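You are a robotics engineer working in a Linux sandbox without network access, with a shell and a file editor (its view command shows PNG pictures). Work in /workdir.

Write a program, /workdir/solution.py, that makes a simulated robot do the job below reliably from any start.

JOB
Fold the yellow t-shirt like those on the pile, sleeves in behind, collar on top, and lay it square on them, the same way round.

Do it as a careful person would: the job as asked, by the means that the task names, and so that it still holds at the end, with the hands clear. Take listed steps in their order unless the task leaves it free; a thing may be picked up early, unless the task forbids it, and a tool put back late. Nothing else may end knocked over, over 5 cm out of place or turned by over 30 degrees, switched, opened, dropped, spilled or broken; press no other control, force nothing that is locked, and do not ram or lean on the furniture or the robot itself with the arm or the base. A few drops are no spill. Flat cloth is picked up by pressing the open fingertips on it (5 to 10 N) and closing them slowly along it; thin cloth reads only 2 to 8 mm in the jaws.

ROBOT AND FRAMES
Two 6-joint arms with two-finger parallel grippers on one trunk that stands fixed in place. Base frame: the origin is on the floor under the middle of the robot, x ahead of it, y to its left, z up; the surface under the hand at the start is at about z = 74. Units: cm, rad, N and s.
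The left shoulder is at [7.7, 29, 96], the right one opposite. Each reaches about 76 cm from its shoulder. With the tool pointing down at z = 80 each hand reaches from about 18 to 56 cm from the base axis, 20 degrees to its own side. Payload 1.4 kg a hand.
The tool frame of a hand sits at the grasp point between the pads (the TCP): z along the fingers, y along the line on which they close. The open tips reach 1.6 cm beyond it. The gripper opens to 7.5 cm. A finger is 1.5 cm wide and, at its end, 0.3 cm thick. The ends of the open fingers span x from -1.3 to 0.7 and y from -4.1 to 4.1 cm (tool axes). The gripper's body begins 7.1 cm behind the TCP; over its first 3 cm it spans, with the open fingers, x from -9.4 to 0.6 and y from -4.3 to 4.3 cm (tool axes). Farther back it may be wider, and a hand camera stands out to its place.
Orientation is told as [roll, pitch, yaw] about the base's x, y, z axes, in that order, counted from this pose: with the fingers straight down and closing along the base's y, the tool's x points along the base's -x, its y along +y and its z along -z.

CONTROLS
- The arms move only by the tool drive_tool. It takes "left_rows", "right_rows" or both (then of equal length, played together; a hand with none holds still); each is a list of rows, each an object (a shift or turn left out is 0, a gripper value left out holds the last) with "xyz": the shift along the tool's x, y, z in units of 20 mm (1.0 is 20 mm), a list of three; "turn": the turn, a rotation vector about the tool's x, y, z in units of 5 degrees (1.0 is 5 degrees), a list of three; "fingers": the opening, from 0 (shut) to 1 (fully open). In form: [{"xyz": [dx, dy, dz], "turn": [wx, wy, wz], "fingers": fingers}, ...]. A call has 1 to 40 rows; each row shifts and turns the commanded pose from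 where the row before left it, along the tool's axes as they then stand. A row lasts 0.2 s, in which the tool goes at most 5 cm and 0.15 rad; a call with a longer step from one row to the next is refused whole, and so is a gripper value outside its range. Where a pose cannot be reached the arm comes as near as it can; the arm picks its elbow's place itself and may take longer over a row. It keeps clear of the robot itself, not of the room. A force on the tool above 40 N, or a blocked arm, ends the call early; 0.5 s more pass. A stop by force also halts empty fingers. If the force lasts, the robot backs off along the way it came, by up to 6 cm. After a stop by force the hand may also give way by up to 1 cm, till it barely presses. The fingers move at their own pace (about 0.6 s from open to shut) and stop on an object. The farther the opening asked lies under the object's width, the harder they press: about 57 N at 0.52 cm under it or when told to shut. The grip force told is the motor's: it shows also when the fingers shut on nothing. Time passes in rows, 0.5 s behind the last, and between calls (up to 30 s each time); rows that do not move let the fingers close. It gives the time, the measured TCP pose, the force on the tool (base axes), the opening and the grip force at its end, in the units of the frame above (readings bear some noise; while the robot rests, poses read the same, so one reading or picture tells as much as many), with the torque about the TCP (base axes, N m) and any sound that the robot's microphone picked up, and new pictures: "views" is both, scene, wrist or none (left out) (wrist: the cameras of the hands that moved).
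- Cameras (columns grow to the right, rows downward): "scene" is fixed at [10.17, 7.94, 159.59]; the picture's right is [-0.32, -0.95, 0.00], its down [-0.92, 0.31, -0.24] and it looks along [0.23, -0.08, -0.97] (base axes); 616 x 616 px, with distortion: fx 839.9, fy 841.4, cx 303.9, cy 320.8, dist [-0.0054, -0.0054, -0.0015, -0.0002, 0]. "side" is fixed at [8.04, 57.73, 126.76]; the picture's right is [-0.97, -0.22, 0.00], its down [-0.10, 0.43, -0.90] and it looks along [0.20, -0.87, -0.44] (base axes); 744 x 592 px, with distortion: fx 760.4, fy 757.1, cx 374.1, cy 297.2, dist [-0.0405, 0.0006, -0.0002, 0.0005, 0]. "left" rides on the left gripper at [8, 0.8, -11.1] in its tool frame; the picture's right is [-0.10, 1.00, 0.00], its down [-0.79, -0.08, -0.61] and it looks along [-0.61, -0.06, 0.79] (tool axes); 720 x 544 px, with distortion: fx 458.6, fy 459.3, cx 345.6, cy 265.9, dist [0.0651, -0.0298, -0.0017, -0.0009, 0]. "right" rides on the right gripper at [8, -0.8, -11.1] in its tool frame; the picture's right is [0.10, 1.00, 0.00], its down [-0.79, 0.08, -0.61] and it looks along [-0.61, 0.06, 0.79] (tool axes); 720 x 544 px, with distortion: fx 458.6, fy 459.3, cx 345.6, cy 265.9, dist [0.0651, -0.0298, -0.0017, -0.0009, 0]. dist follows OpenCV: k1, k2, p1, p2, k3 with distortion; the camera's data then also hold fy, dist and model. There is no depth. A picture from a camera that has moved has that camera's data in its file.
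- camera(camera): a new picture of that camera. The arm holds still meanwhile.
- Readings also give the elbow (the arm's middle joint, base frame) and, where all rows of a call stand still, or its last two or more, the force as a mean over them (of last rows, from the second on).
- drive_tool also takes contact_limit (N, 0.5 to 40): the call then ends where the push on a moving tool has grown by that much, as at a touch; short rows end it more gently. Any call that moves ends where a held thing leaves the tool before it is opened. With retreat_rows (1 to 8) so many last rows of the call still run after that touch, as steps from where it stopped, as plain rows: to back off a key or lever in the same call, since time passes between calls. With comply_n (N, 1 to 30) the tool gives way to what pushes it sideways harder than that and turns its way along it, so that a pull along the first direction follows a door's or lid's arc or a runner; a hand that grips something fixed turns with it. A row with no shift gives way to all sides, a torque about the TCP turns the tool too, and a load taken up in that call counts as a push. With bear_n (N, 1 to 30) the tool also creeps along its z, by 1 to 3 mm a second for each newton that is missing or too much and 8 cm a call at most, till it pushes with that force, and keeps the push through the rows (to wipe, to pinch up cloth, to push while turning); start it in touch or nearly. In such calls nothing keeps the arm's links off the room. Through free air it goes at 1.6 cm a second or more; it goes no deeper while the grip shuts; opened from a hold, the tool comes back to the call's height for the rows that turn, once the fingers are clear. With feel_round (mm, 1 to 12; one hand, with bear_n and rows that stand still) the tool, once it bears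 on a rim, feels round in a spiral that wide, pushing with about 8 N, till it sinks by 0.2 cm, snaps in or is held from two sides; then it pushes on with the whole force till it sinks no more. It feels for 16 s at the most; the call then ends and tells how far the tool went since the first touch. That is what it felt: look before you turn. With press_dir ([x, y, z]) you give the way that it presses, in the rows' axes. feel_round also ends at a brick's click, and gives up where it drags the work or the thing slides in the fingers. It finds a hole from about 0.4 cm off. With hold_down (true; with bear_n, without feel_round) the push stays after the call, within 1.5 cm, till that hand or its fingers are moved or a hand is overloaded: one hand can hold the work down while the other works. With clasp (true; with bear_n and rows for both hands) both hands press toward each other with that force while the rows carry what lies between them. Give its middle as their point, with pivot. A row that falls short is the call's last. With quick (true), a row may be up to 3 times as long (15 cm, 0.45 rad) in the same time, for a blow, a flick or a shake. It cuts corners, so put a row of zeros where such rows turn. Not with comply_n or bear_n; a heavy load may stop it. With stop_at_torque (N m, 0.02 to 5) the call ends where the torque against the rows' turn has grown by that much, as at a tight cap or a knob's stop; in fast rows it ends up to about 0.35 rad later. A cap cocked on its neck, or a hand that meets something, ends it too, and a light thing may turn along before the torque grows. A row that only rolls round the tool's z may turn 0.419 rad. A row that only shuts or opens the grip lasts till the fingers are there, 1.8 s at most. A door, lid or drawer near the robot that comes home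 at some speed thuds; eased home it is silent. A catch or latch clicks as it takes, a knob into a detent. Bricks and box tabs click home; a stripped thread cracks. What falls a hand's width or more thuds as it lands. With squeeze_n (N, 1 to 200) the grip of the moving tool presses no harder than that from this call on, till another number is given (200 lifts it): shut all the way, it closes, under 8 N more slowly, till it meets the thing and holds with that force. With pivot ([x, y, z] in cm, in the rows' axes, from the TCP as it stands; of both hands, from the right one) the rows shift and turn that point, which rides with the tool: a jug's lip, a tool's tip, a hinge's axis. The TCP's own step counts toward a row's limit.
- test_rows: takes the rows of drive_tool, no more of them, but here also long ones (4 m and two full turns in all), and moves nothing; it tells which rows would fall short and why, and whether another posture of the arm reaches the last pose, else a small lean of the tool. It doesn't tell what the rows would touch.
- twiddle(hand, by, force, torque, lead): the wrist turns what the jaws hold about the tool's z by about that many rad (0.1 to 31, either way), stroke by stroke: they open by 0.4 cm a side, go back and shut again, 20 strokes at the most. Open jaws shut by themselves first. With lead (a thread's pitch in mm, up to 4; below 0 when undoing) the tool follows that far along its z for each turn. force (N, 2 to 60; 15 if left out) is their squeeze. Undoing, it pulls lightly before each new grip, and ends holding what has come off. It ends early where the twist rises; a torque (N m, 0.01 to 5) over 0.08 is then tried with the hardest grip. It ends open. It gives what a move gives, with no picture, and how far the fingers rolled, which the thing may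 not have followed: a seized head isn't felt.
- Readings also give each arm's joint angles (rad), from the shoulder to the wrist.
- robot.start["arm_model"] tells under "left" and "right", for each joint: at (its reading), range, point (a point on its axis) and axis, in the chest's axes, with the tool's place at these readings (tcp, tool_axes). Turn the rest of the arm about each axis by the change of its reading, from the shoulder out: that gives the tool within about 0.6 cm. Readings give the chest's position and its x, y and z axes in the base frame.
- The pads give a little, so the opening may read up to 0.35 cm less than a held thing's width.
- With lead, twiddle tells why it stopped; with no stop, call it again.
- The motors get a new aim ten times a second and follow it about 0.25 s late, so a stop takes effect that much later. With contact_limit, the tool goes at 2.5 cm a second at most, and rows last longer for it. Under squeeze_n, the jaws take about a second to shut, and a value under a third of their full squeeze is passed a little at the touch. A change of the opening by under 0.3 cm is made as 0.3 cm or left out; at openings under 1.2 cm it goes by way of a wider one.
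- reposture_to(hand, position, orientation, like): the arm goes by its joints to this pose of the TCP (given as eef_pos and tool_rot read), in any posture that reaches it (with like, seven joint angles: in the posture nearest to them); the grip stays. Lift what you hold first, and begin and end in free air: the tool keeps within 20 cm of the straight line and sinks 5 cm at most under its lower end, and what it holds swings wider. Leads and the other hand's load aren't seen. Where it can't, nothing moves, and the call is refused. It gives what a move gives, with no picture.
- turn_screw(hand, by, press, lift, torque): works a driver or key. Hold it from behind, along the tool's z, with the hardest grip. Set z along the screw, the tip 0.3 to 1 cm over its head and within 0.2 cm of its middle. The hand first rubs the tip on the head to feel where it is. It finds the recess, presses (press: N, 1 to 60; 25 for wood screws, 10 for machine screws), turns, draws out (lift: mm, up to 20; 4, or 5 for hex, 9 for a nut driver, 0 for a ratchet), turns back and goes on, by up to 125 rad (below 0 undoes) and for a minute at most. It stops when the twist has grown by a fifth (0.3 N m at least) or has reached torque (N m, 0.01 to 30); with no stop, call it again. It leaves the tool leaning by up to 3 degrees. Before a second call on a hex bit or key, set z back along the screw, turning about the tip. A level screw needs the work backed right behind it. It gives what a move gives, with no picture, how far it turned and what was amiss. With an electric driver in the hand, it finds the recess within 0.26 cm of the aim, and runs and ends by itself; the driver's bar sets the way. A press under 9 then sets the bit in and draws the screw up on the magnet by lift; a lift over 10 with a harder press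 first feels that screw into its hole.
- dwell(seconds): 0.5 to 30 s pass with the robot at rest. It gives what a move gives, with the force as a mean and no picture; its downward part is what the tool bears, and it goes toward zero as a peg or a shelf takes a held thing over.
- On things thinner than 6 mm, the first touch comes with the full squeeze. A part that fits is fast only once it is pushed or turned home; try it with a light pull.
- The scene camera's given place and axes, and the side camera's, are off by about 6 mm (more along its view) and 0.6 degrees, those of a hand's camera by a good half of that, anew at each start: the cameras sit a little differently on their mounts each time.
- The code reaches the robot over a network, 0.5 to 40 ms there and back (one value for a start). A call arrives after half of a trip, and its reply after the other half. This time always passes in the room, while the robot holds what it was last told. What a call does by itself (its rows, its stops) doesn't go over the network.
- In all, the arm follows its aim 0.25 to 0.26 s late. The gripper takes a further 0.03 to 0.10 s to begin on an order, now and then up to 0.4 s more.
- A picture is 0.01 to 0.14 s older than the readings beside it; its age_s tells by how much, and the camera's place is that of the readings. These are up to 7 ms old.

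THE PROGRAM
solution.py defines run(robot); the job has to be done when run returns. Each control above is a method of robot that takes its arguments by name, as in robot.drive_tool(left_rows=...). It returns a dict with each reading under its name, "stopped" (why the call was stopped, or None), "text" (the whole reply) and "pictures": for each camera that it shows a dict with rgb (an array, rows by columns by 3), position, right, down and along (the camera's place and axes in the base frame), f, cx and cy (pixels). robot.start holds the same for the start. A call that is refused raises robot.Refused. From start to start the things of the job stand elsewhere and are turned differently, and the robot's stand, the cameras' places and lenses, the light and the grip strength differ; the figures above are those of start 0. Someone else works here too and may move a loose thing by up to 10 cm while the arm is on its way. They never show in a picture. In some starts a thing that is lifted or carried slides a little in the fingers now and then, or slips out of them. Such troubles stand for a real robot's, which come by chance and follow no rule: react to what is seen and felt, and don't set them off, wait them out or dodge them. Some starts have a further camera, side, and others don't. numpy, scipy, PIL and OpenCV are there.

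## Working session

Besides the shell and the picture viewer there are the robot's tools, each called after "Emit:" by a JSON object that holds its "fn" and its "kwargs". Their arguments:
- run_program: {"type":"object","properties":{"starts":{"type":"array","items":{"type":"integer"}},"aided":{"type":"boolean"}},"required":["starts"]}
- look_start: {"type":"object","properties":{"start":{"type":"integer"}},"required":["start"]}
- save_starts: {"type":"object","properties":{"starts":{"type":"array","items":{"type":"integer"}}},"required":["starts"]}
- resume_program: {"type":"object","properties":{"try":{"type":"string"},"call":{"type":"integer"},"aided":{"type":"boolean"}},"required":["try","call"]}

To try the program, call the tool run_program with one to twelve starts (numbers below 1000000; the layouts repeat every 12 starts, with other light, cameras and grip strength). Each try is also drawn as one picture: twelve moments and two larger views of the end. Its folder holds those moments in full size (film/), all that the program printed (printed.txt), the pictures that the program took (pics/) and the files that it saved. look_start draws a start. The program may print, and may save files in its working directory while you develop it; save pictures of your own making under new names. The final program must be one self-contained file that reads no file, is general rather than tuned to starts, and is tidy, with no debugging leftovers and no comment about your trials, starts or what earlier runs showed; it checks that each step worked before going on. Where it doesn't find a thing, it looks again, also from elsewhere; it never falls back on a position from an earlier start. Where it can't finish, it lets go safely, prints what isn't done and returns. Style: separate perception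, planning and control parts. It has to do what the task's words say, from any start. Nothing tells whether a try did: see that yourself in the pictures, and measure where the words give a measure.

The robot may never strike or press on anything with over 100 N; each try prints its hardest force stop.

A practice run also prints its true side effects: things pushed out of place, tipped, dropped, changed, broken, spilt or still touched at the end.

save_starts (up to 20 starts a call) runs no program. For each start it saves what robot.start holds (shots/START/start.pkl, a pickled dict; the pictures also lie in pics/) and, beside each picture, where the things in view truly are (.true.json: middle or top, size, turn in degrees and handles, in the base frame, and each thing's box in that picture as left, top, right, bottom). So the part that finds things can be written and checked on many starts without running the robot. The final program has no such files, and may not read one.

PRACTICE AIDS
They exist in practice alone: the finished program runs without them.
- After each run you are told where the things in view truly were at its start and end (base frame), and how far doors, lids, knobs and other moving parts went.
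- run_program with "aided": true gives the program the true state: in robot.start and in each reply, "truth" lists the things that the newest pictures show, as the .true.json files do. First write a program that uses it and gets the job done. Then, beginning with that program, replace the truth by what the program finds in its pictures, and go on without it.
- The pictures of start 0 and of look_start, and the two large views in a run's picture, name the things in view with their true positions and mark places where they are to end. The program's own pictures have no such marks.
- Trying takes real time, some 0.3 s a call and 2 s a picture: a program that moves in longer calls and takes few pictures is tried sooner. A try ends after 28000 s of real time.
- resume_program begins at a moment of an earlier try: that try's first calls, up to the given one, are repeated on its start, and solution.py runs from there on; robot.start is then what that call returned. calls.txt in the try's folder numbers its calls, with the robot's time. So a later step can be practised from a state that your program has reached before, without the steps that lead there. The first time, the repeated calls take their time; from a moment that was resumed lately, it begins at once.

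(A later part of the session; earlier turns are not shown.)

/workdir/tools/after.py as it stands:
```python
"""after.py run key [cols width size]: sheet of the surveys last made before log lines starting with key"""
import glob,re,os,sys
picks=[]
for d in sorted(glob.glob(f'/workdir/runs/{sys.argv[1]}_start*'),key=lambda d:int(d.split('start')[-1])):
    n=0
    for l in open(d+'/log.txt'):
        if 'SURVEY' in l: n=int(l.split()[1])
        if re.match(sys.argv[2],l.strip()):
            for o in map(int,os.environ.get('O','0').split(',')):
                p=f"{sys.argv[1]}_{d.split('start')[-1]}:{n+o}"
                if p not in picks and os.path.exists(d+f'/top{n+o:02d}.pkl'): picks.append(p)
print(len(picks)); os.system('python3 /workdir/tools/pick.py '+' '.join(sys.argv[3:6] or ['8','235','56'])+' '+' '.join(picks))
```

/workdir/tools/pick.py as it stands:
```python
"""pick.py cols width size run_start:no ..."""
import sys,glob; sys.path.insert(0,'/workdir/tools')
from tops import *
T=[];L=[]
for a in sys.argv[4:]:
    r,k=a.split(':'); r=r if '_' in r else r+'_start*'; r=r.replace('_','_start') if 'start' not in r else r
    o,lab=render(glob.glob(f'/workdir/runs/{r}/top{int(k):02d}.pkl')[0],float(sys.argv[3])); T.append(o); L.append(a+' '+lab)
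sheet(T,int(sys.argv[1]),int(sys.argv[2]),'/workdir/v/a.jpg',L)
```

View /workdir/v/fin.jpg

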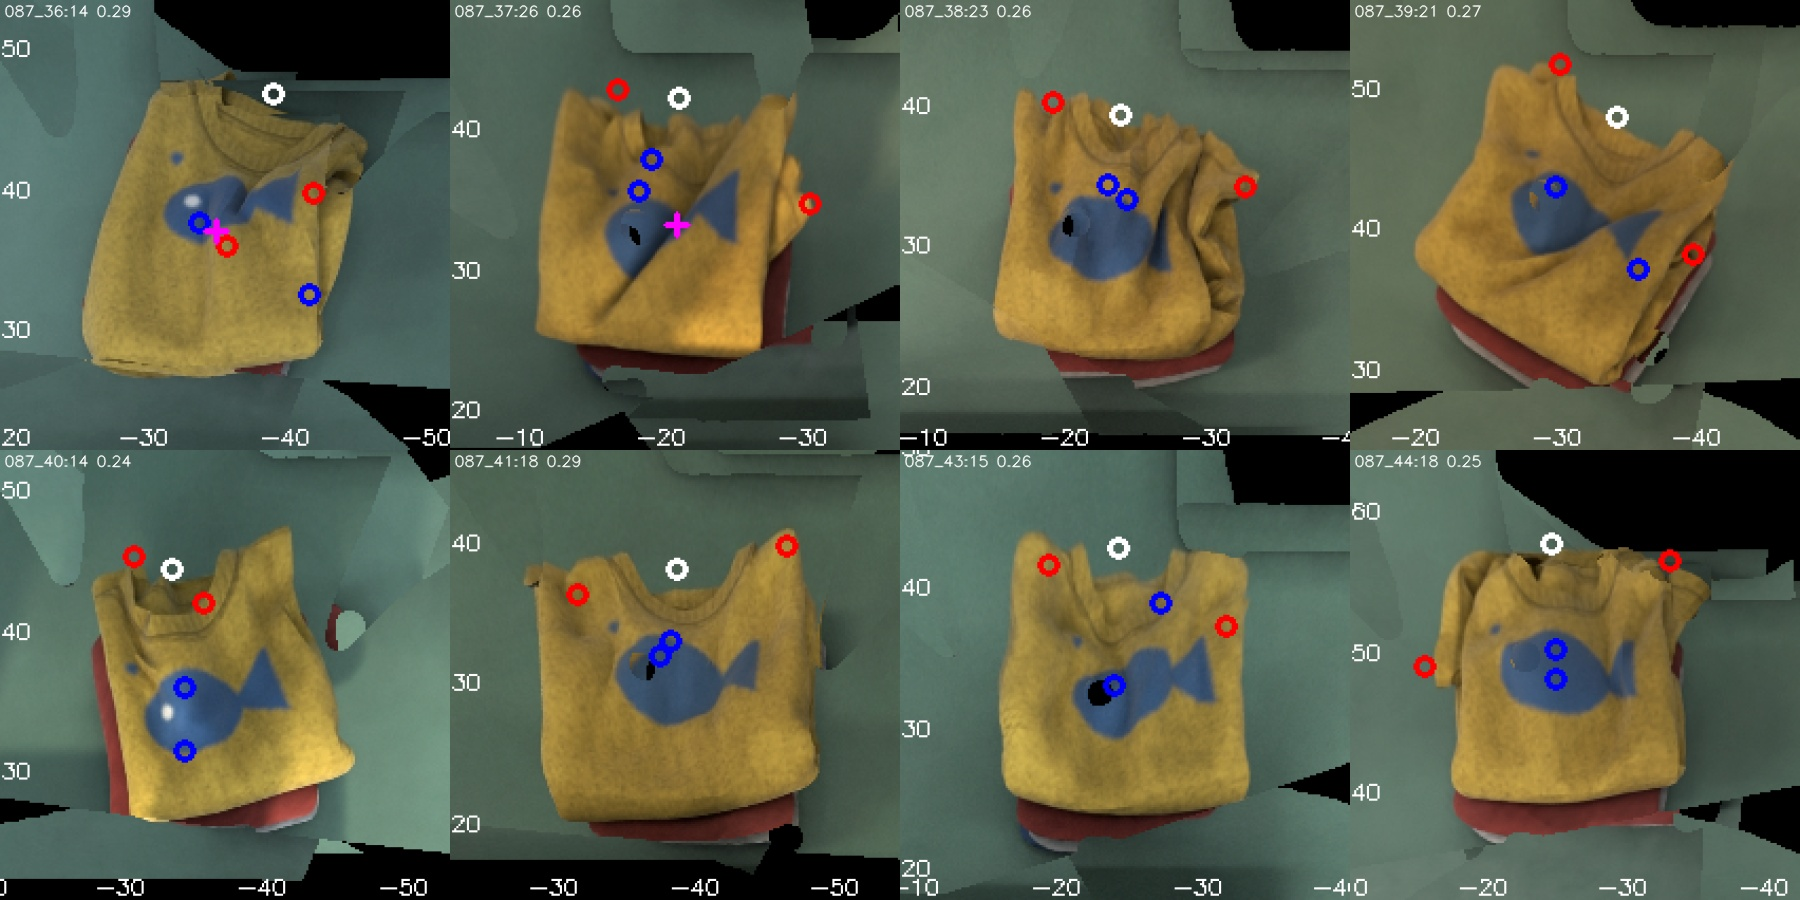

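View /workdir/v/pk.jpg

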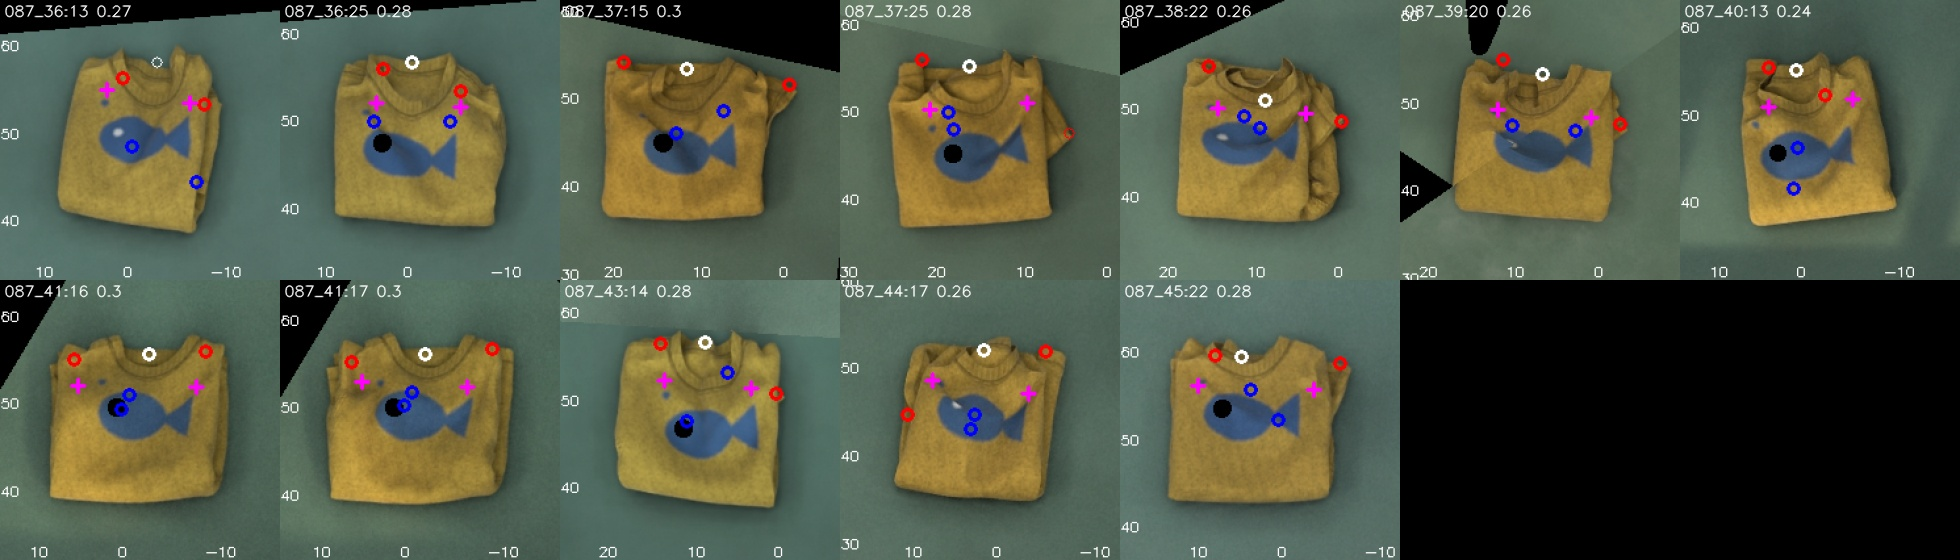

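View /workdir/v/a.jpg

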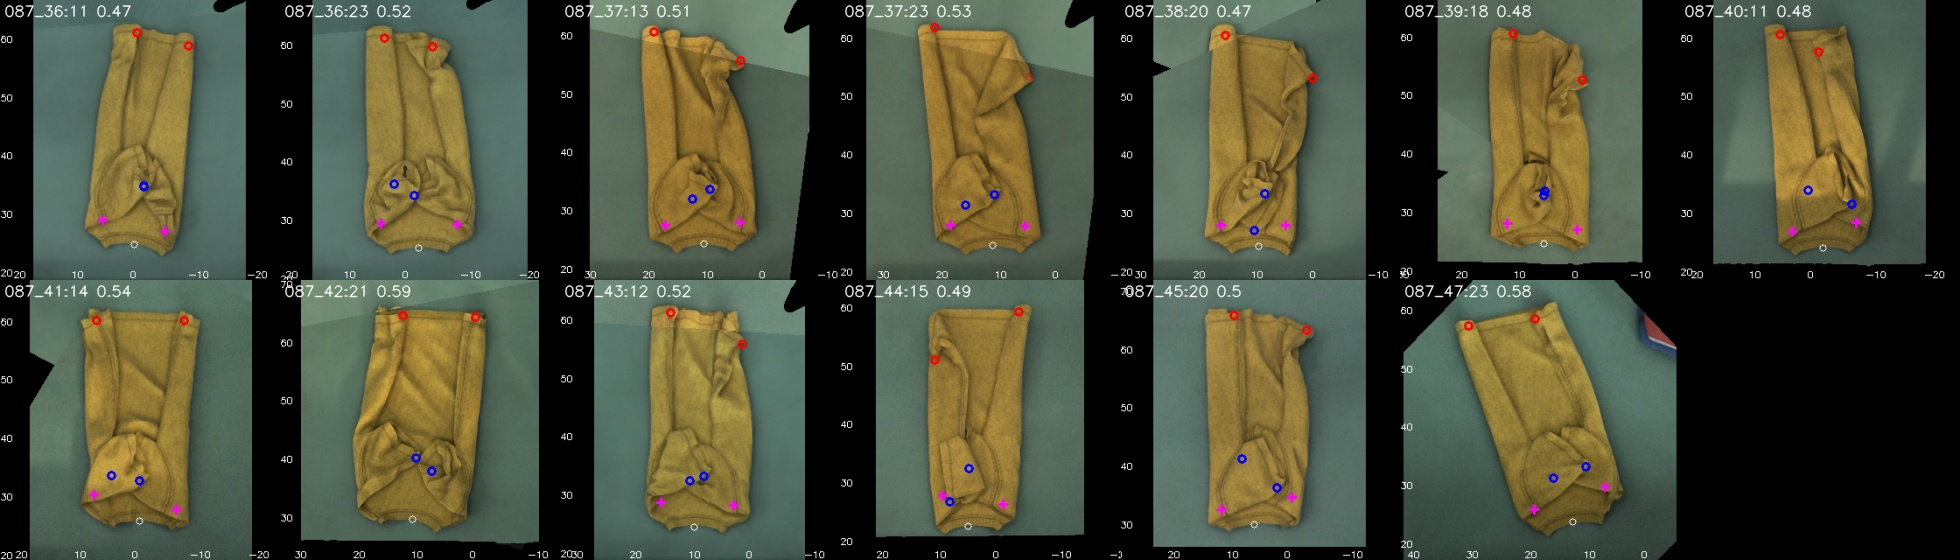

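```bash
cd /workdir && for s in 36 37 38 39 40 41 42 43 44 45 47; do echo "== $s"; grep -E "WIDTHS|FLAP|STRIP" runs/087_start$s/log.txt | cut -c1-120; done; O=-3,-2,-1,0 python3 tools/after.py 087 STRIP 8 245 52
```

```text
== 36
  WIDTHS 18.6/16.8 22.0/19.7 14.5/17.4 14.0/13.5 14.0/13.9 13.7/14.3
  FLAP [ 7.6 21.8] 8.5 1.0
  WIDTHS 7.3/16.8 7.3/19.7 6.9/17.4 6.8/13.5 6.6/13.9 6.5/14.3
  FLAP [  6.2 -19.5] 9.3 1.9
  WIDTHS 7.9/8.2 7.8/8.1 7.4/8.4 7.2/9.3 7.0/10.0 6.8/10.9
  FLAP [-14.9 -11.1] 10.3 0.0
  WIDTHS 7.2/9.1 7.7/8.4 7.9/7.9 8.2/7.5 8.5/6.4 8.5/5.4
  STRIP (43.2,-0.7,174) size [37.7 15.9] h0.6 fill 0.94 stray 0.8
  WIDTHS 15.6/15.0 18.4/17.4 13.7/15.9 14.1/14.4 14.1/14.1 13.9/14.1
  FLAP [ 6.1 18.3] 8.5 2.4
  WIDTHS 8.9/15.0 8.9/17.4 9.0/15.9 9.6/14.4 10.3/14.1 11.1/14.1
  FLAP [  5.8 -17.2] 8.2 2.4
  WIDTHS 10.1/8.5 10.1/8.2 9.9/7.3 10.1/7.3 10.8/7.2 11.5/7.0
  FLAP [-13.9  11.4] 10.3 0.0
  WIDTHS 10.5/8.2 10.7/8.1 9.7/7.9 9.0/8.1 8.1/8.1 6.2/8.2
  STRIP (44.1,-1.8,179) size [37.9 18.7] h0.6 fill 0.87 stray 0.5
== 37
  WIDTHS 19.0/16.7 20.6/19.4 14.1/14.2 14.0/14.4 14.4/14.4 14.7/14.1
  FLAP [ 8.5 20.5] 8.5 1.6
  WIDTHS 9.0/16.9 8.9/19.4 8.9/14.4 8.8/14.5 12.8/14.5 14.2/14.1
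  FLAP [  7.  -19.2] 8.2 2.1
  WIDTHS 9.6/8.8 9.3/8.6 9.2/8.4 8.9/8.6 12.8/8.9 14.2/8.7
  FLAP [-11.6  14.2] 10.2 0.0
  WIDTHS 9.7/8.7 9.7/8.5 9.1/8.5 8.0/8.8 8.1/9.0 5.5/8.7
  STRIP (42.5,11.7,183) size [37.6 18.2] h0.6 fill 0.90 stray 0.9
  WIDTHS 19.3/18.1 19.8/21.5 14.6/18.4 14.5/14.7 14.6/14.7 14.6/14.5
  FLAP [10.  20.2] 8.5 1.7
  WIDTHS 8.0/18.1 7.3/21.5 7.0/18.4 8.8/14.7 12.6/14.6 10.1/14.4
  FLAP [  7.8 -21.3] 9.3 1.2
  WIDTHS 8.0/10.1 7.4/10.0 7.0/9.9 8.8/10.1 12.6/10.4 10.2/10.8
  FLAP [-9.4 13.2] 8.6 0.0
  WIDTHS 8.0/10.0 7.5/10.0 6.9/10.0 6.1/10.3 8.2/10.5 5.8/10.8
  STRIP (43.0,13.6,184) size [38.3 18.2] h0.6 fill 0.92 stray 1.0
== 38
  WIDTHS 18.8/17.3 17.0/19.3 14.5/16.4 14.5/14.1 14.3/14.4 14.2/14.6
  FLAP [12.2 18.7] 8.5 2.3
  WIDTHS 7.0/17.4 6.9/19.3 8.1/16.4 11.5/14.2 14.0/14.3 8.2/14.3
  FLAP [  8.3 -19.2] 8.6 2.1
  WIDTHS 7.1/8.5 7.1/7.6 8.2/7.5 11.6/7.5 14.0/7.3 8.2/7.1
  FLAP [-8.6 14.2] 10.3 0.0
  WIDTHS 7.2/8.3 7.4/7.6 8.5/7.5 9.2/7.5 10.4/7.2 8.2/7.3
  STRIP (42.7,10.2,178) size [37.8 16.7] h0.6 fill 0.91 stray 0.8
== 39
  WIDTHS 17.9/18.1 18.2/20.2 17.7/13.9 14.0/14.1 14.1/14.4 14.3/14.4
  FLAP [ 7.1 18.2] 8.5 2.4
  WIDTHS 8.0/18.1 8.0/20.7 8.3/14.2 8.4/14.4 12.9/14.7 10.4/14.8
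  FLAP [  7.2 -20.5] 8.8 1.6
  WIDTHS 7.8/9.0 7.8/8.4 8.3/8.5 8.4/8.8 12.9/8.8 10.8/8.8
  FLAP [-9.  13.5] 10.1 0.0
  WIDTHS 7.8/8.8 8.0/8.4 7.8/8.8 6.9/9.1 7.7/9.1 6.2/9.0
  STRIP (42.8,6.9,181) size [37.2 16.8] h0.6 fill 0.93 stray 0.7
== 40
  WIDTHS 17.0/16.3 20.9/20.5 16.2/18.6 13.9/14.3 14.0/14.1 14.1/14.1
  FLAP [ 6.6 20.7] 8.5 1.5
  WIDTHS 9.3/16.5 9.6/20.5 9.9/18.6 10.2/14.3 11.0/14.1 12.3/14.1
  FLAP [  9.1 -20.5] 7.5 1.6
  WIDTHS 9.8/6.7 9.9/6.8 10.0/6.9 10.3/7.1 11.0/7.2 12.3/7.3
  FLAP [-13.   12.3] 10.3 0.0
  WIDTHS 9.9/6.3 10.0/6.4 9.7/6.4 8.7/6.6 8.3/6.7 7.8/6.8
  STRIP (43.2,-0.8,184) size [38.7 16.3] h0.6 fill 0.92 stray 0.5
== 41
  WIDTHS 18.6/17.3 21.7/20.1 18.3/16.5 14.4/14.1 14.4/14.3 13.9/14.6
  FLAP [ 5.8 21.5] 8.5 1.1
  WIDTHS 8.9/17.3 8.6/20.2 8.7/16.5 9.5/14.2 10.2/14.3 11.1/14.4
  FLAP [  7.6 -20. ] 8.4 1.7
  WIDTHS 8.9/9.3 8.6/8.6 8.7/9.9 9.5/10.3 10.2/11.1 11.1/11.6
  FLAP [-14.2 -11.5] 8.5 0.0
  WIDTHS 8.4/9.8 8.5/8.5 8.9/8.8 9.5/8.9 10.2/8.7 10.9/9.2
  STRIP (43.6,0.4,177) size [36.5 19.4] h0.6 fill 0.93 stray 0.5
== 42
  WIDTHS 19.1/16.4 20.7/19.0 14.5/15.5 14.5/14.7 14.5/14.5 14.3/14.3
  FLAP [ 7.1 20.6] 8.5 1.5
  WIDTHS 8.8/16.4 8.3/19.0 8.3/15.5 9.1/14.6 10.3/14.5 10.7/14.3
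  FLAP [  5.2 -19. ] 8.7 2.2
  WIDTHS 9.3/9.9 9.9/11.3 10.0/12.3 10.3/14.0 10.6/14.5 10.5/14.2
  FLAP [-14.4 -13.9] 8.7 0.0
  WIDTHS 8.6/10.5 9.4/11.3 9.8/11.4 10.2/10.0 10.5/9.3 10.5/8.5
  STRIP (47.5,10.1,174) size [37.2 20.8] h0.6 fill 0.93 stray 0.7
== 43
  WIDTHS 18.1/16.9 18.8/21.0 14.5/16.2 14.2/14.2 14.3/14.1 14.2/14.3
  FLAP [ 7.2 18.6] 8.5 2.3
  WIDTHS 7.9/16.9 7.8/21.0 7.7/16.2 8.0/14.2 12.0/14.1 11.2/14.3
  FLAP [  6.9 -20.9] 9.2 1.4
  WIDTHS 8.2/9.6 7.9/9.6 7.7/9.5 8.0/10.0 12.0/10.2 11.3/10.4
  FLAP [-9.9 12.9] 8.9 0.0
  WIDTHS 8.2/9.6 8.0/9.6 7.9/9.6 7.0/10.2 5.2/10.5 4.4/10.7
  STRIP (43.3,9.1,178) size [37.6 17.8] h0.6 fill 0.92 stray 0.6
== 44
  WIDTHS 16.6/18.4 18.1/17.1 16.9/14.6 14.4/15.0 14.5/14.9 14.6/14.0
  FLAP [ 4.8 18.2] 8.5 2.4
  WIDTHS 6.8/18.4 7.2/17.1 7.8/14.7 8.3/14.9 9.3/14.9 10.9/14.0
  FLAP [ 11.2 -18.3] 9.0 2.4
  WIDTHS 7.3/7.9 7.7/7.9 8.3/8.0 8.6/8.3 9.1/11.4 10.3/10.8
  FLAP [ -9.5 -12.9] 9.0 0.0
  WIDTHS 7.3/7.9 7.7/7.9 8.3/7.9 8.6/7.5 9.4/7.1 10.8/6.9
  STRIP (41.2,4.3,178) size [38.  16.7] h0.6 fill 0.93 stray 0.9
== 45
  WIDTHS 17.1/18.8 18.5/19.7 17.6/13.7 14.5/13.9 14.3/14.1 13.9/14.3
  FLAP [ 6.  18.4] 8.5 2.4
  WIDTHS 9.0/18.8 9.5/19.7 10.0/13.7 10.9/13.9 12.1/14.1 13.6/14.3
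  FLAP [  9.  -19.7] 7.5 1.9
  WIDTHS 9.1/7.2 9.8/6.7 10.2/6.8 11.0/7.0 12.3/7.2 13.6/7.3
  FLAP [-13.1  13.3] 10.3 0.0
  WIDTHS 9.3/6.8 10.1/6.6 10.2/6.9 10.0/7.2 8.7/7.5 10.7/7.8
  STRIP (48.5,5.7,181) size [37.2 17.3] h0.6 fill 0.94 stray 0.9
== 47
  WIDTHS 19.5/18.7 22.0/23.4 17.3/18.8 14.1/14.3 14.1/14.3 14.5/14.6
  FLAP [ 9.  22.2] 8.5 0.9
  WIDTHS 6.1/19.6 6.8/23.7 8.0/19.1 9.3/14.7 10.7/14.4 11.4/14.5
  FLAP [  8.1 -23.5] 8.8 0.8
  WIDTHS 8.2/10.4 8.4/10.2 8.9/10.0 9.9/10.0 11.0/10.1 11.5/10.1
  FLAP [-13.3  11.3] 9.1 0.0
  WIDTHS 8.6/10.1 8.7/10.1 9.0/10.0 8.9/10.1 8.3/10.2 7.5/10.3
  STRIP (41.8,18.0,198) size [38.9 19.1] h0.6 fill 0.93 stray 0.8
52
```

View /workdir/v/a.jpg

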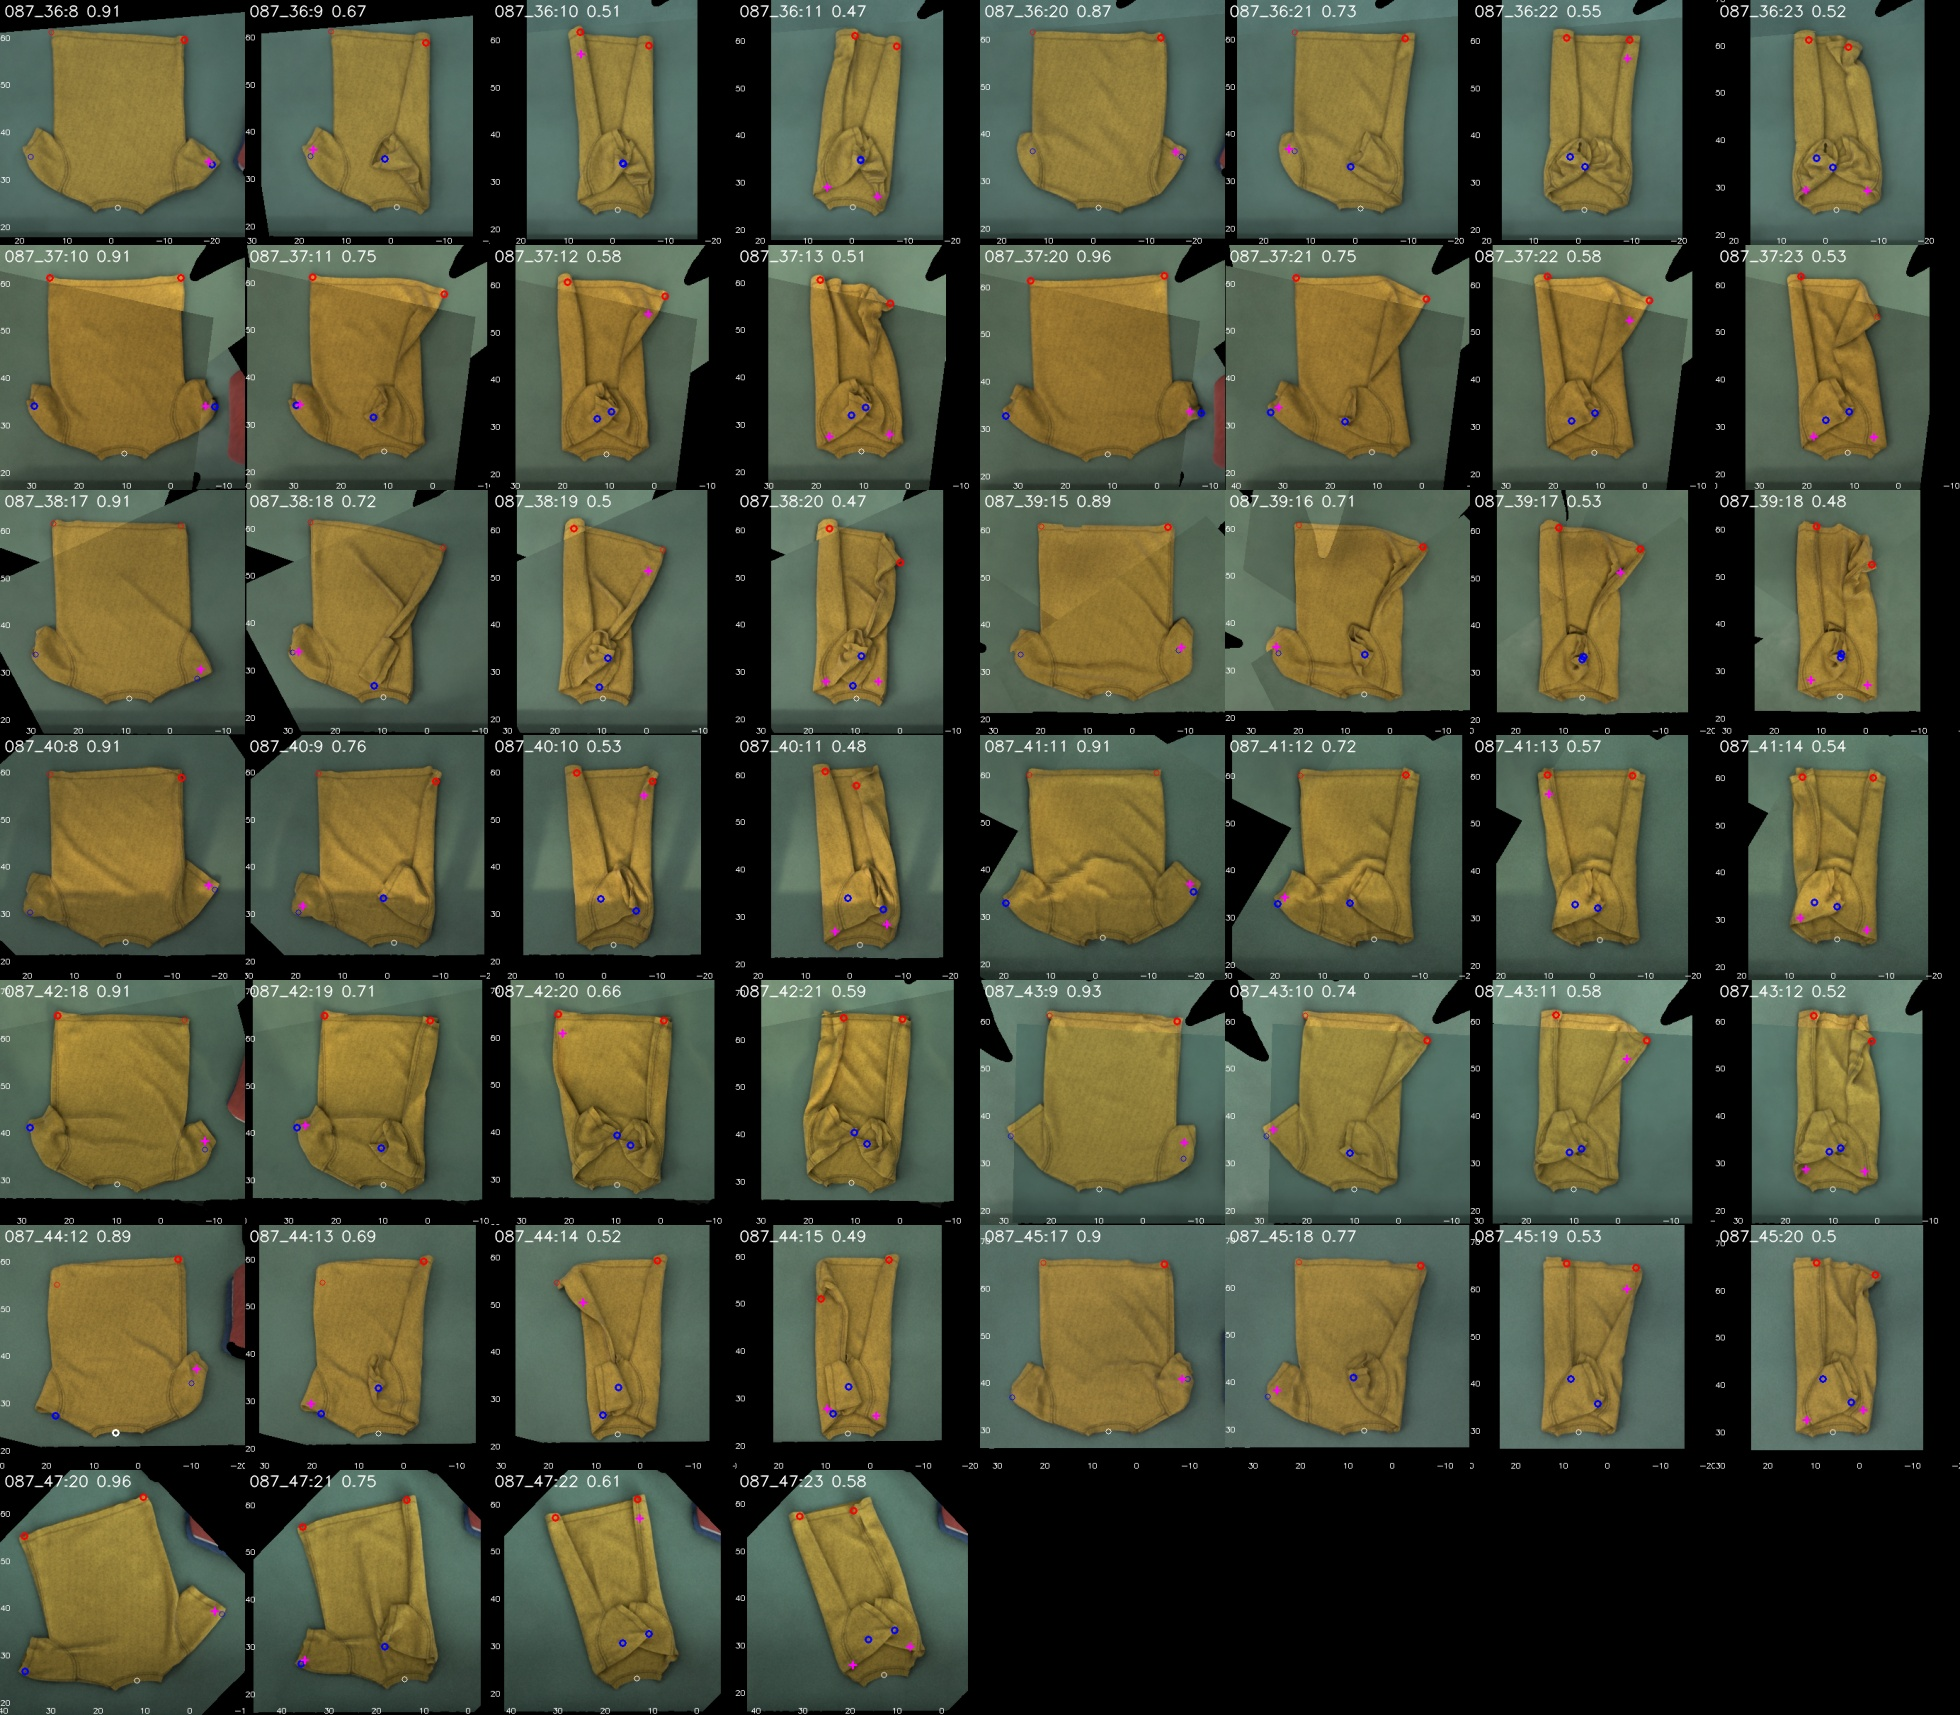

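```bash
cd /workdir && sed -n '/^class Flap/,/^# Paths/p' src_v5/e_tasks.py; ls -lt exp | head -20; grep -n -B6 -A2 "ended early" runs/087_start42/log.txt runs/087_start47/log.txt | cut -c1-330
```

```text
class Flap:
    """A part of the shirt's side that one hand folds in."""
    spot: Spot
    line: float          # the fold's outer edge is to pass the pinch so far from the shirt's middle
    drift: float         # so far the hand goes toward the collar, which makes the side below it follow
    slack: float         # so much cloth may lie bunched between the fold and the pinch
    overshoot: float     # a narrow flap turns over only if it is first taken so much too far

    @classmethod
    def due(cls, top, body):
        """The flap to fold next: first the sleeves, then what of the sides has not followed them.

        The second side makes up for the width that the first one has left."""
        outline = body.to_local(top.outline)

        def outermost(side, near, far):
            part = outline[(near < outline[:, 0]) & (outline[:, 0] < far)]
            if not len(part):
                raise Trouble("the shirt has shifted")
            return part[side * part[:, 1] > (side * part[:, 1]).max() - 0.4].mean(0)

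        def line(side, near, far, width):
            other = abs(outermost(-side, near, far)[1])
            return width / 2 + (np.clip(0.8 * (width / 2 - other), -1.0, 0.8) if other < width / 2 + 3 else 0.0)

        for side in (1, -1):
            cuff = outermost(side, 1, 15)
            if abs(cuff[1]) > 12.5:
                bunched = np.clip(0.5 * (Shirt.CUFF[1] - abs(cuff[1])), 0.0, 2.0)
                return cls(replace(SLEEVE.on(side), point=cuff), line(side, -2, 10, WAIST_WIDTH), 1.8, bunched, 0.0)
        side = max((1, -1), key=lambda side: abs(outermost(side, -20, -11)[1]))
        if abs(outermost(side, -20, -11)[1]) > HEM_WIDTH / 2 + 1.6:
            corner = outline[(outline @ (-0.6, side) * (outline[:, 0] < -8)).argmax()]
            return cls(replace(SIDE_AT_HEM.on(side), point=corner + (4.5, 0)), line(side, -20, -11, HEM_WIDTH), 0.5, 0.0, 4.0)
        return None

    def path(self, body, pinch):
        """A low arch over the line of the fold."""
        start = body.to_local(pinch.place)
        across = max(2 * (abs(start[1]) - self.line) - 1.0 + self.slack, 3.0)
        farthest = across + self.overshoot
        peak = 2.6 + 0.3 * farthest
        arch = [(0.17 * farthest, 0.55 * peak), (0.5 * farthest, peak)]
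        arch += [(farthest, peak - 0.3), (farthest - 0.8, 3.5)] if self.overshoot else [(0.87 * across, 0.65 * peak + 0.3)]
        inward, heights = np.array(arch + [(across, 2.1)]).T
        return above(body.to_table(start + np.c_[self.drift * np.minimum(inward / across, 1), -np.sign(start[1]) * inward]), heights)


# Paths of two hands along a lane: so far ahead, so high, and a third figure for the hands' attitude.
total 124
-rw-r--r-- 1 agent agent   382 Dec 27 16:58 v.py
-rw-r--r-- 1 agent agent  2670 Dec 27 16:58 q2.py
-rw-r--r-- 1 agent agent   564 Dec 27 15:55 q1.py
-rw-r--r-- 1 agent agent  1619 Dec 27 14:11 p8.py
-rw-r--r-- 1 agent agent   800 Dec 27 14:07 p7.py
-rw-r--r-- 1 agent agent  3070 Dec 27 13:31 p6.py
-rw-r--r-- 1 agent agent  3730 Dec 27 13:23 p5.py
-rw-r--r-- 1 agent agent  1680 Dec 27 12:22 p4.py
-rw-r--r-- 1 agent agent  1331 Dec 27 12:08 p3.py
-rw-r--r-- 1 agent agent  1428 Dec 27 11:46 p2.py
-rw-r--r-- 1 agent agent   140 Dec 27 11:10 p1.py
-rw-r--r-- 1 agent agent  2102 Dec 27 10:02 e16.py
-rw-r--r-- 1 agent agent  1211 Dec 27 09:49 e15.py
-rw-r--r-- 1 agent agent  1444 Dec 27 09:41 e14.py
-rw-r--r-- 1 agent agent 11636 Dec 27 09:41 common.py
-rw-r--r-- 1 agent agent   382 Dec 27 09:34 e13.py
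-rw-r--r-- 1 agent agent   539 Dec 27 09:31 e12.py
-rw-r--r-- 1 agent agent   310 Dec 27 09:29 e11.py
-rw-r--r-- 1 agent agent  1534 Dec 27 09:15 e10.py
runs/087_start42/log.txt-168-t=252.0 (7s) r:[61.4 -7.6 74. ] e[ 1.7 0.1 -0.1] 3.9d F[-2. -4. 7.] w2.49  
runs/087_start42/log.txt-169-t=252.9 (8s) r:[60.5 -7.7 75.3] e[ 0.4 -0. -0.6] 2.0d F[ 2. 0. -2.] w2.49  
runs/087_start42/log.txt-170-t=254.0 (8s) r:[58.9 -9.3 76.2] e[-0.1 -0.1 -0.7] 1.1d F[ 4. 2. -2.] w4.41  
runs/087_start42/log.txt-171-t=259.0 (40s) r:[61. -6.6 74. ] e[ 1.7 0.4 -0.1] 3.6d F[-4. -2. 6.] w0.17  
runs/087_start42/log.txt-172-  HELD [0.14, 0.17] 25.0
runs/087_start42/log.txt-173-t=261.2 (27s) l:[62.8 17.4 77.3] e[0. 0. 0.] 0.0d F[ 0. -1. -1.] w0.0 r:[61.4 -7.2 77.6] e[0. 0. 0.] 0.0d F[-0. 1. 0.] w0.14 stopped in row 4 (left hand): the held thing left the tool; the commanded pose i 
runs/087_start42/log.txt:174:  TROUBLE a move ended early: stopped in row 4 (left hand): the held thing left the tool; the commanded pose is now the measured one
runs/087_start42/log.txt-175-t=262.1 (7s) l:[62.9 17.4 77.4] e[ 0. -0. 0.] 0.1d F[-3. 1. -1.] w2.49 r:[61.4 -7.2 77.6] e[ 0. -0. 0.] 0.0d F[0. 1. 0.] w2.44  
runs/087_start42/log.txt-176-t=264.0 (2s) l:[63.3 17.3 83.3] e[ 0.4 -0.1 -0.4] 0.8d F[ 1. -0. -1.] w2.49 r:[61.1 -7.2 83.6] e[-0.3 -0. -0.4] 1.1d F[ 4. 1. -0.] w2.44  
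--
runs/087_start42/log.txt-602-  LAY tip (36.0,33.0,290)
runs/087_start42/log.txt-603-t=843.7 (23s) r:[ 51.4 -7.9 119. ] e[ 0.2 0.3 -0.6] 1.1d F[-0. -1. -0.] w0.2  
runs/087_start42/log.txt-604-t=849.1 (22s) r:[36.1 33.3 75.8] e[0.1 0.3 0.3] 1.3d F[-3. -5. 2.] w0.17  
runs/087_start42/log.txt-605-t=850.0 (4s) r:[36. 33.3 75.7] e[0. 0.3 0.2] 1.0d F[-3. -6. 2.] w2.49  
runs/087_start42/log.txt-606-  violation 0.39
runs/087_start42/log.txt-607-t=851.5 (7s) r:[35. 36. 75.8] e[0. 0. 0.] 0.0d F[2. 6. 0.] w2.46 stopped in row 6 (right hand): the force on the tool passed its limit at 40 N (t 
runs/087_start42/log.txt:608:  TROUBLE a move ended early: stopped in row 6 (right hand): the force on the tool passed its limit at 40 N (the readings are from after the stop); the commanded pose is now the measured one
runs/087_start42/log.txt-609-STEP spread t 851.5 call 566
runs/087_start42/log.txt-610-t=858.2 (9s) r:[ 27.7 -44.1 100.1] e[-0.3 -0.1 0.1] 2.0d F[-2. 1. -0.] w7.51  
--
runs/087_start47/log.txt-195-t=306.7 (3s) l:[ 66.8 45.4 116. ] e[ 0.1 -0.4 -0.6] 1.2d F[-5. -2. -3.] w0.16 r:[ 63.1  1.8 115.1] e[ 0.4 0.2 -0.5] 0.7d F[5. 4. 2.] w0.22  
runs/087_start47/log.txt-196-t=307.4 (3s) l:[ 66.9 45.8 115.9] e[ 0.1 -0.6 -0.6] 1.5d F[-5. -4. -3.] w0.16 r:[ 63.  1.3 115.1] e[ 0.4 0.2 -0.5] 0.8d F[4. 4. 2.] w0.22  
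runs/087_start47/log.txt-197-t=308.2 (3s) l:[ 67.  46. 115.9] e[ 0.1 -1. -0.6] 2.1d F[-6. -6. -2.] w0.16 r:[ 62.9  0.8 115.1] e[ 0.3 0.4 -0.4] 0.9d F[4. 3. 1.] w0.22  
runs/087_start47/log.txt-198-  GAP 37.3 46.8
runs/087_start47/log.txt-199-  RELANE (25.5,25.5,0)
runs/087_start47/log.txt-200-t=310.6 (15s) l:[ 66.2 46.7 113.5] e[0. 0. 0.] 0.0d F[ 2. -1. 2.] w0.16 r:[ 66.3  3.2 115.1] e[0. 0. 0.] 0.0d F[2. 2. 0.] w0.22 stopped in row 6 (left hand): the force on the tool passed its limit at 40 N (th 
runs/087_start47/log.txt:201:  TROUBLE a move ended early: stopped in row 6 (left hand): the force on the tool passed its limit at 40 N (the readings are from after the stop); the commanded pose is now the measured one
runs/087_start47/log.txt-202-t=312.3 (15s) r:[ 66.2  3.3 114.9] e[-0.1 0.1 -0.2] 0.3d F[-0. 0. 0.] w2.52  
runs/087_start47/log.txt-203-t=314.3 (10s) r:[ 66.2  3.2 121.6] e[-0.1 -0.1 0.1] 0.5d F[-1. -1. -1.] w2.52  
--
runs/087_start47/log.txt-345-t=528.9 (4s) l:[ 66.4 45.5 115.7] e[-0.1 -0.1 -0.6] 1.7d F[-4. -3. -2.] w0.22 r:[ 63.2  2.3 115.5] e[ 0.3 0.4 -0.4] 0.8d F[4. 3. 1.] w0.22  
runs/087_start47/log.txt-346-t=529.6 (4s) l:[ 66.2 45.9 115.7] e[-0. -0.2 -0.7] 2.0d F[-3. -3. -1.] w0.22 r:[ 63.1  1.8 115.7] e[ 0.3 0.5 -0.3] 1.0d F[3. 4. 1.] w0.22  
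runs/087_start47/log.txt-347-t=530.3 (4s) l:[ 66.1 46.2 115.6] e[-0. -0.3 -0.6] 2.0d F[-4. -3. -2.] w0.22 r:[ 63.  1.3 115.6] e[ 0.2 0.7 -0.4] 1.4d F[3. 5. 2.] w0.22  
runs/087_start47/log.txt-348-  GAP 36.6 46.0
runs/087_start47/log.txt-349-  RELANE (25.5,25.5,0)
runs/087_start47/log.txt-350-t=532.8 (16s) l:[ 65.4 47.3 114. ] e[0. 0. 0.] 0.0d F[4. 0. 2.] w0.22 r:[ 65.6  3.9 115.3] e[0. 0. 0.] 0.0d F[4. 3. 1.] w0.22 stopped in row 5 (left hand): the force on the tool passed its limit at 40 N (th 
runs/087_start47/log.txt:351:  TROUBLE a move ended early: stopped in row 5 (left hand): the force on the tool passed its limit at 40 N (the readings are from after the stop); the commanded pose is now the measured one
runs/087_start47/log.txt-352-t=533.7 (9s) r:[ 65.5  4. 115.7] e[-0.1 0.1 0.3] 0.6d F[-1. -0. -2.] w2.52  
runs/087_start47/log.txt-353-t=535.7 (10s) r:[ 65.3  3.7 122.5] e[-0.2 -0.2 0.7] 1.1d F[-1. -1. -1.] w2.52  
--
runs/087_start47/log.txt-450-t=688.6 (10s) r:[52.2 9.7 74.5] e[0.7 0.2 0.1] 2.0d F[-1. -1. 1.] w2.5  {'right hand out of reach, approached as far as the arm can': "row 1 (row 1: the arm can't take that pose from this posture; short by 0.0 cm and 0.052 rad)"}
runs/087_start47/log.txt-451-t=689.5 (4s) r:[51.  9.6 75.4] e[-0.2 0. -0.7] 2.0d F[ 3. 3. -1.] w2.5  
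runs/087_start47/log.txt-452-t=690.6 (5s) r:[50.4 7.4 76.3] e[-0.4 -0.3 -0.5] 1.1d F[ 2. 3. -1.] w4.4  
runs/087_start47/log.txt-453-t=695.8 (27s) r:[51.3 10.2 74.3] e[ 1.3 0.5 -0. ] 4.9d F[-3. -4. 6.] w0.18  
runs/087_start47/log.txt-454-  HELD [0.22, 0.18] 25.1
runs/087_start47/log.txt-455-t=698.7 (16s) l:[54.3 34.6 78.6] e[0. 0. 0.] 0.0d F[ 1. -0. 1.] w0.2 r:[50.9 9.2 77.5] e[0. 0. 0.] 0.0d F[ 0. -0. -0.] w0.0 stopped in row 6 (right hand): the held thing left the tool; the commanded pose  
runs/087_start47/log.txt:456:  TROUBLE a move ended early: stopped in row 6 (right hand): the held thing left the tool; the commanded pose is now the measured one
runs/087_start47/log.txt-457-t=699.6 (5s) l:[54.3 34.6 78.6] e[-0. 0. -0.] 0.1d F[ 0. 1. -1.] w2.52 r:[50.9 9.2 77.5] e[-0. 0. 0.] 0.0d F[ 0. 0. -2.] w2.5  
runs/087_start47/log.txt-458-t=701.4 (2s) l:[54.7 34.6 84.6] e[ 0.4 -0.1 -0.4] 0.7d F[1. 1. 0.] w2.52 r:[51.2 9.2 83.7] e[ 0.3 0. -0.1] 1.1d F[ 1. -0. -1.] w2.5  
```

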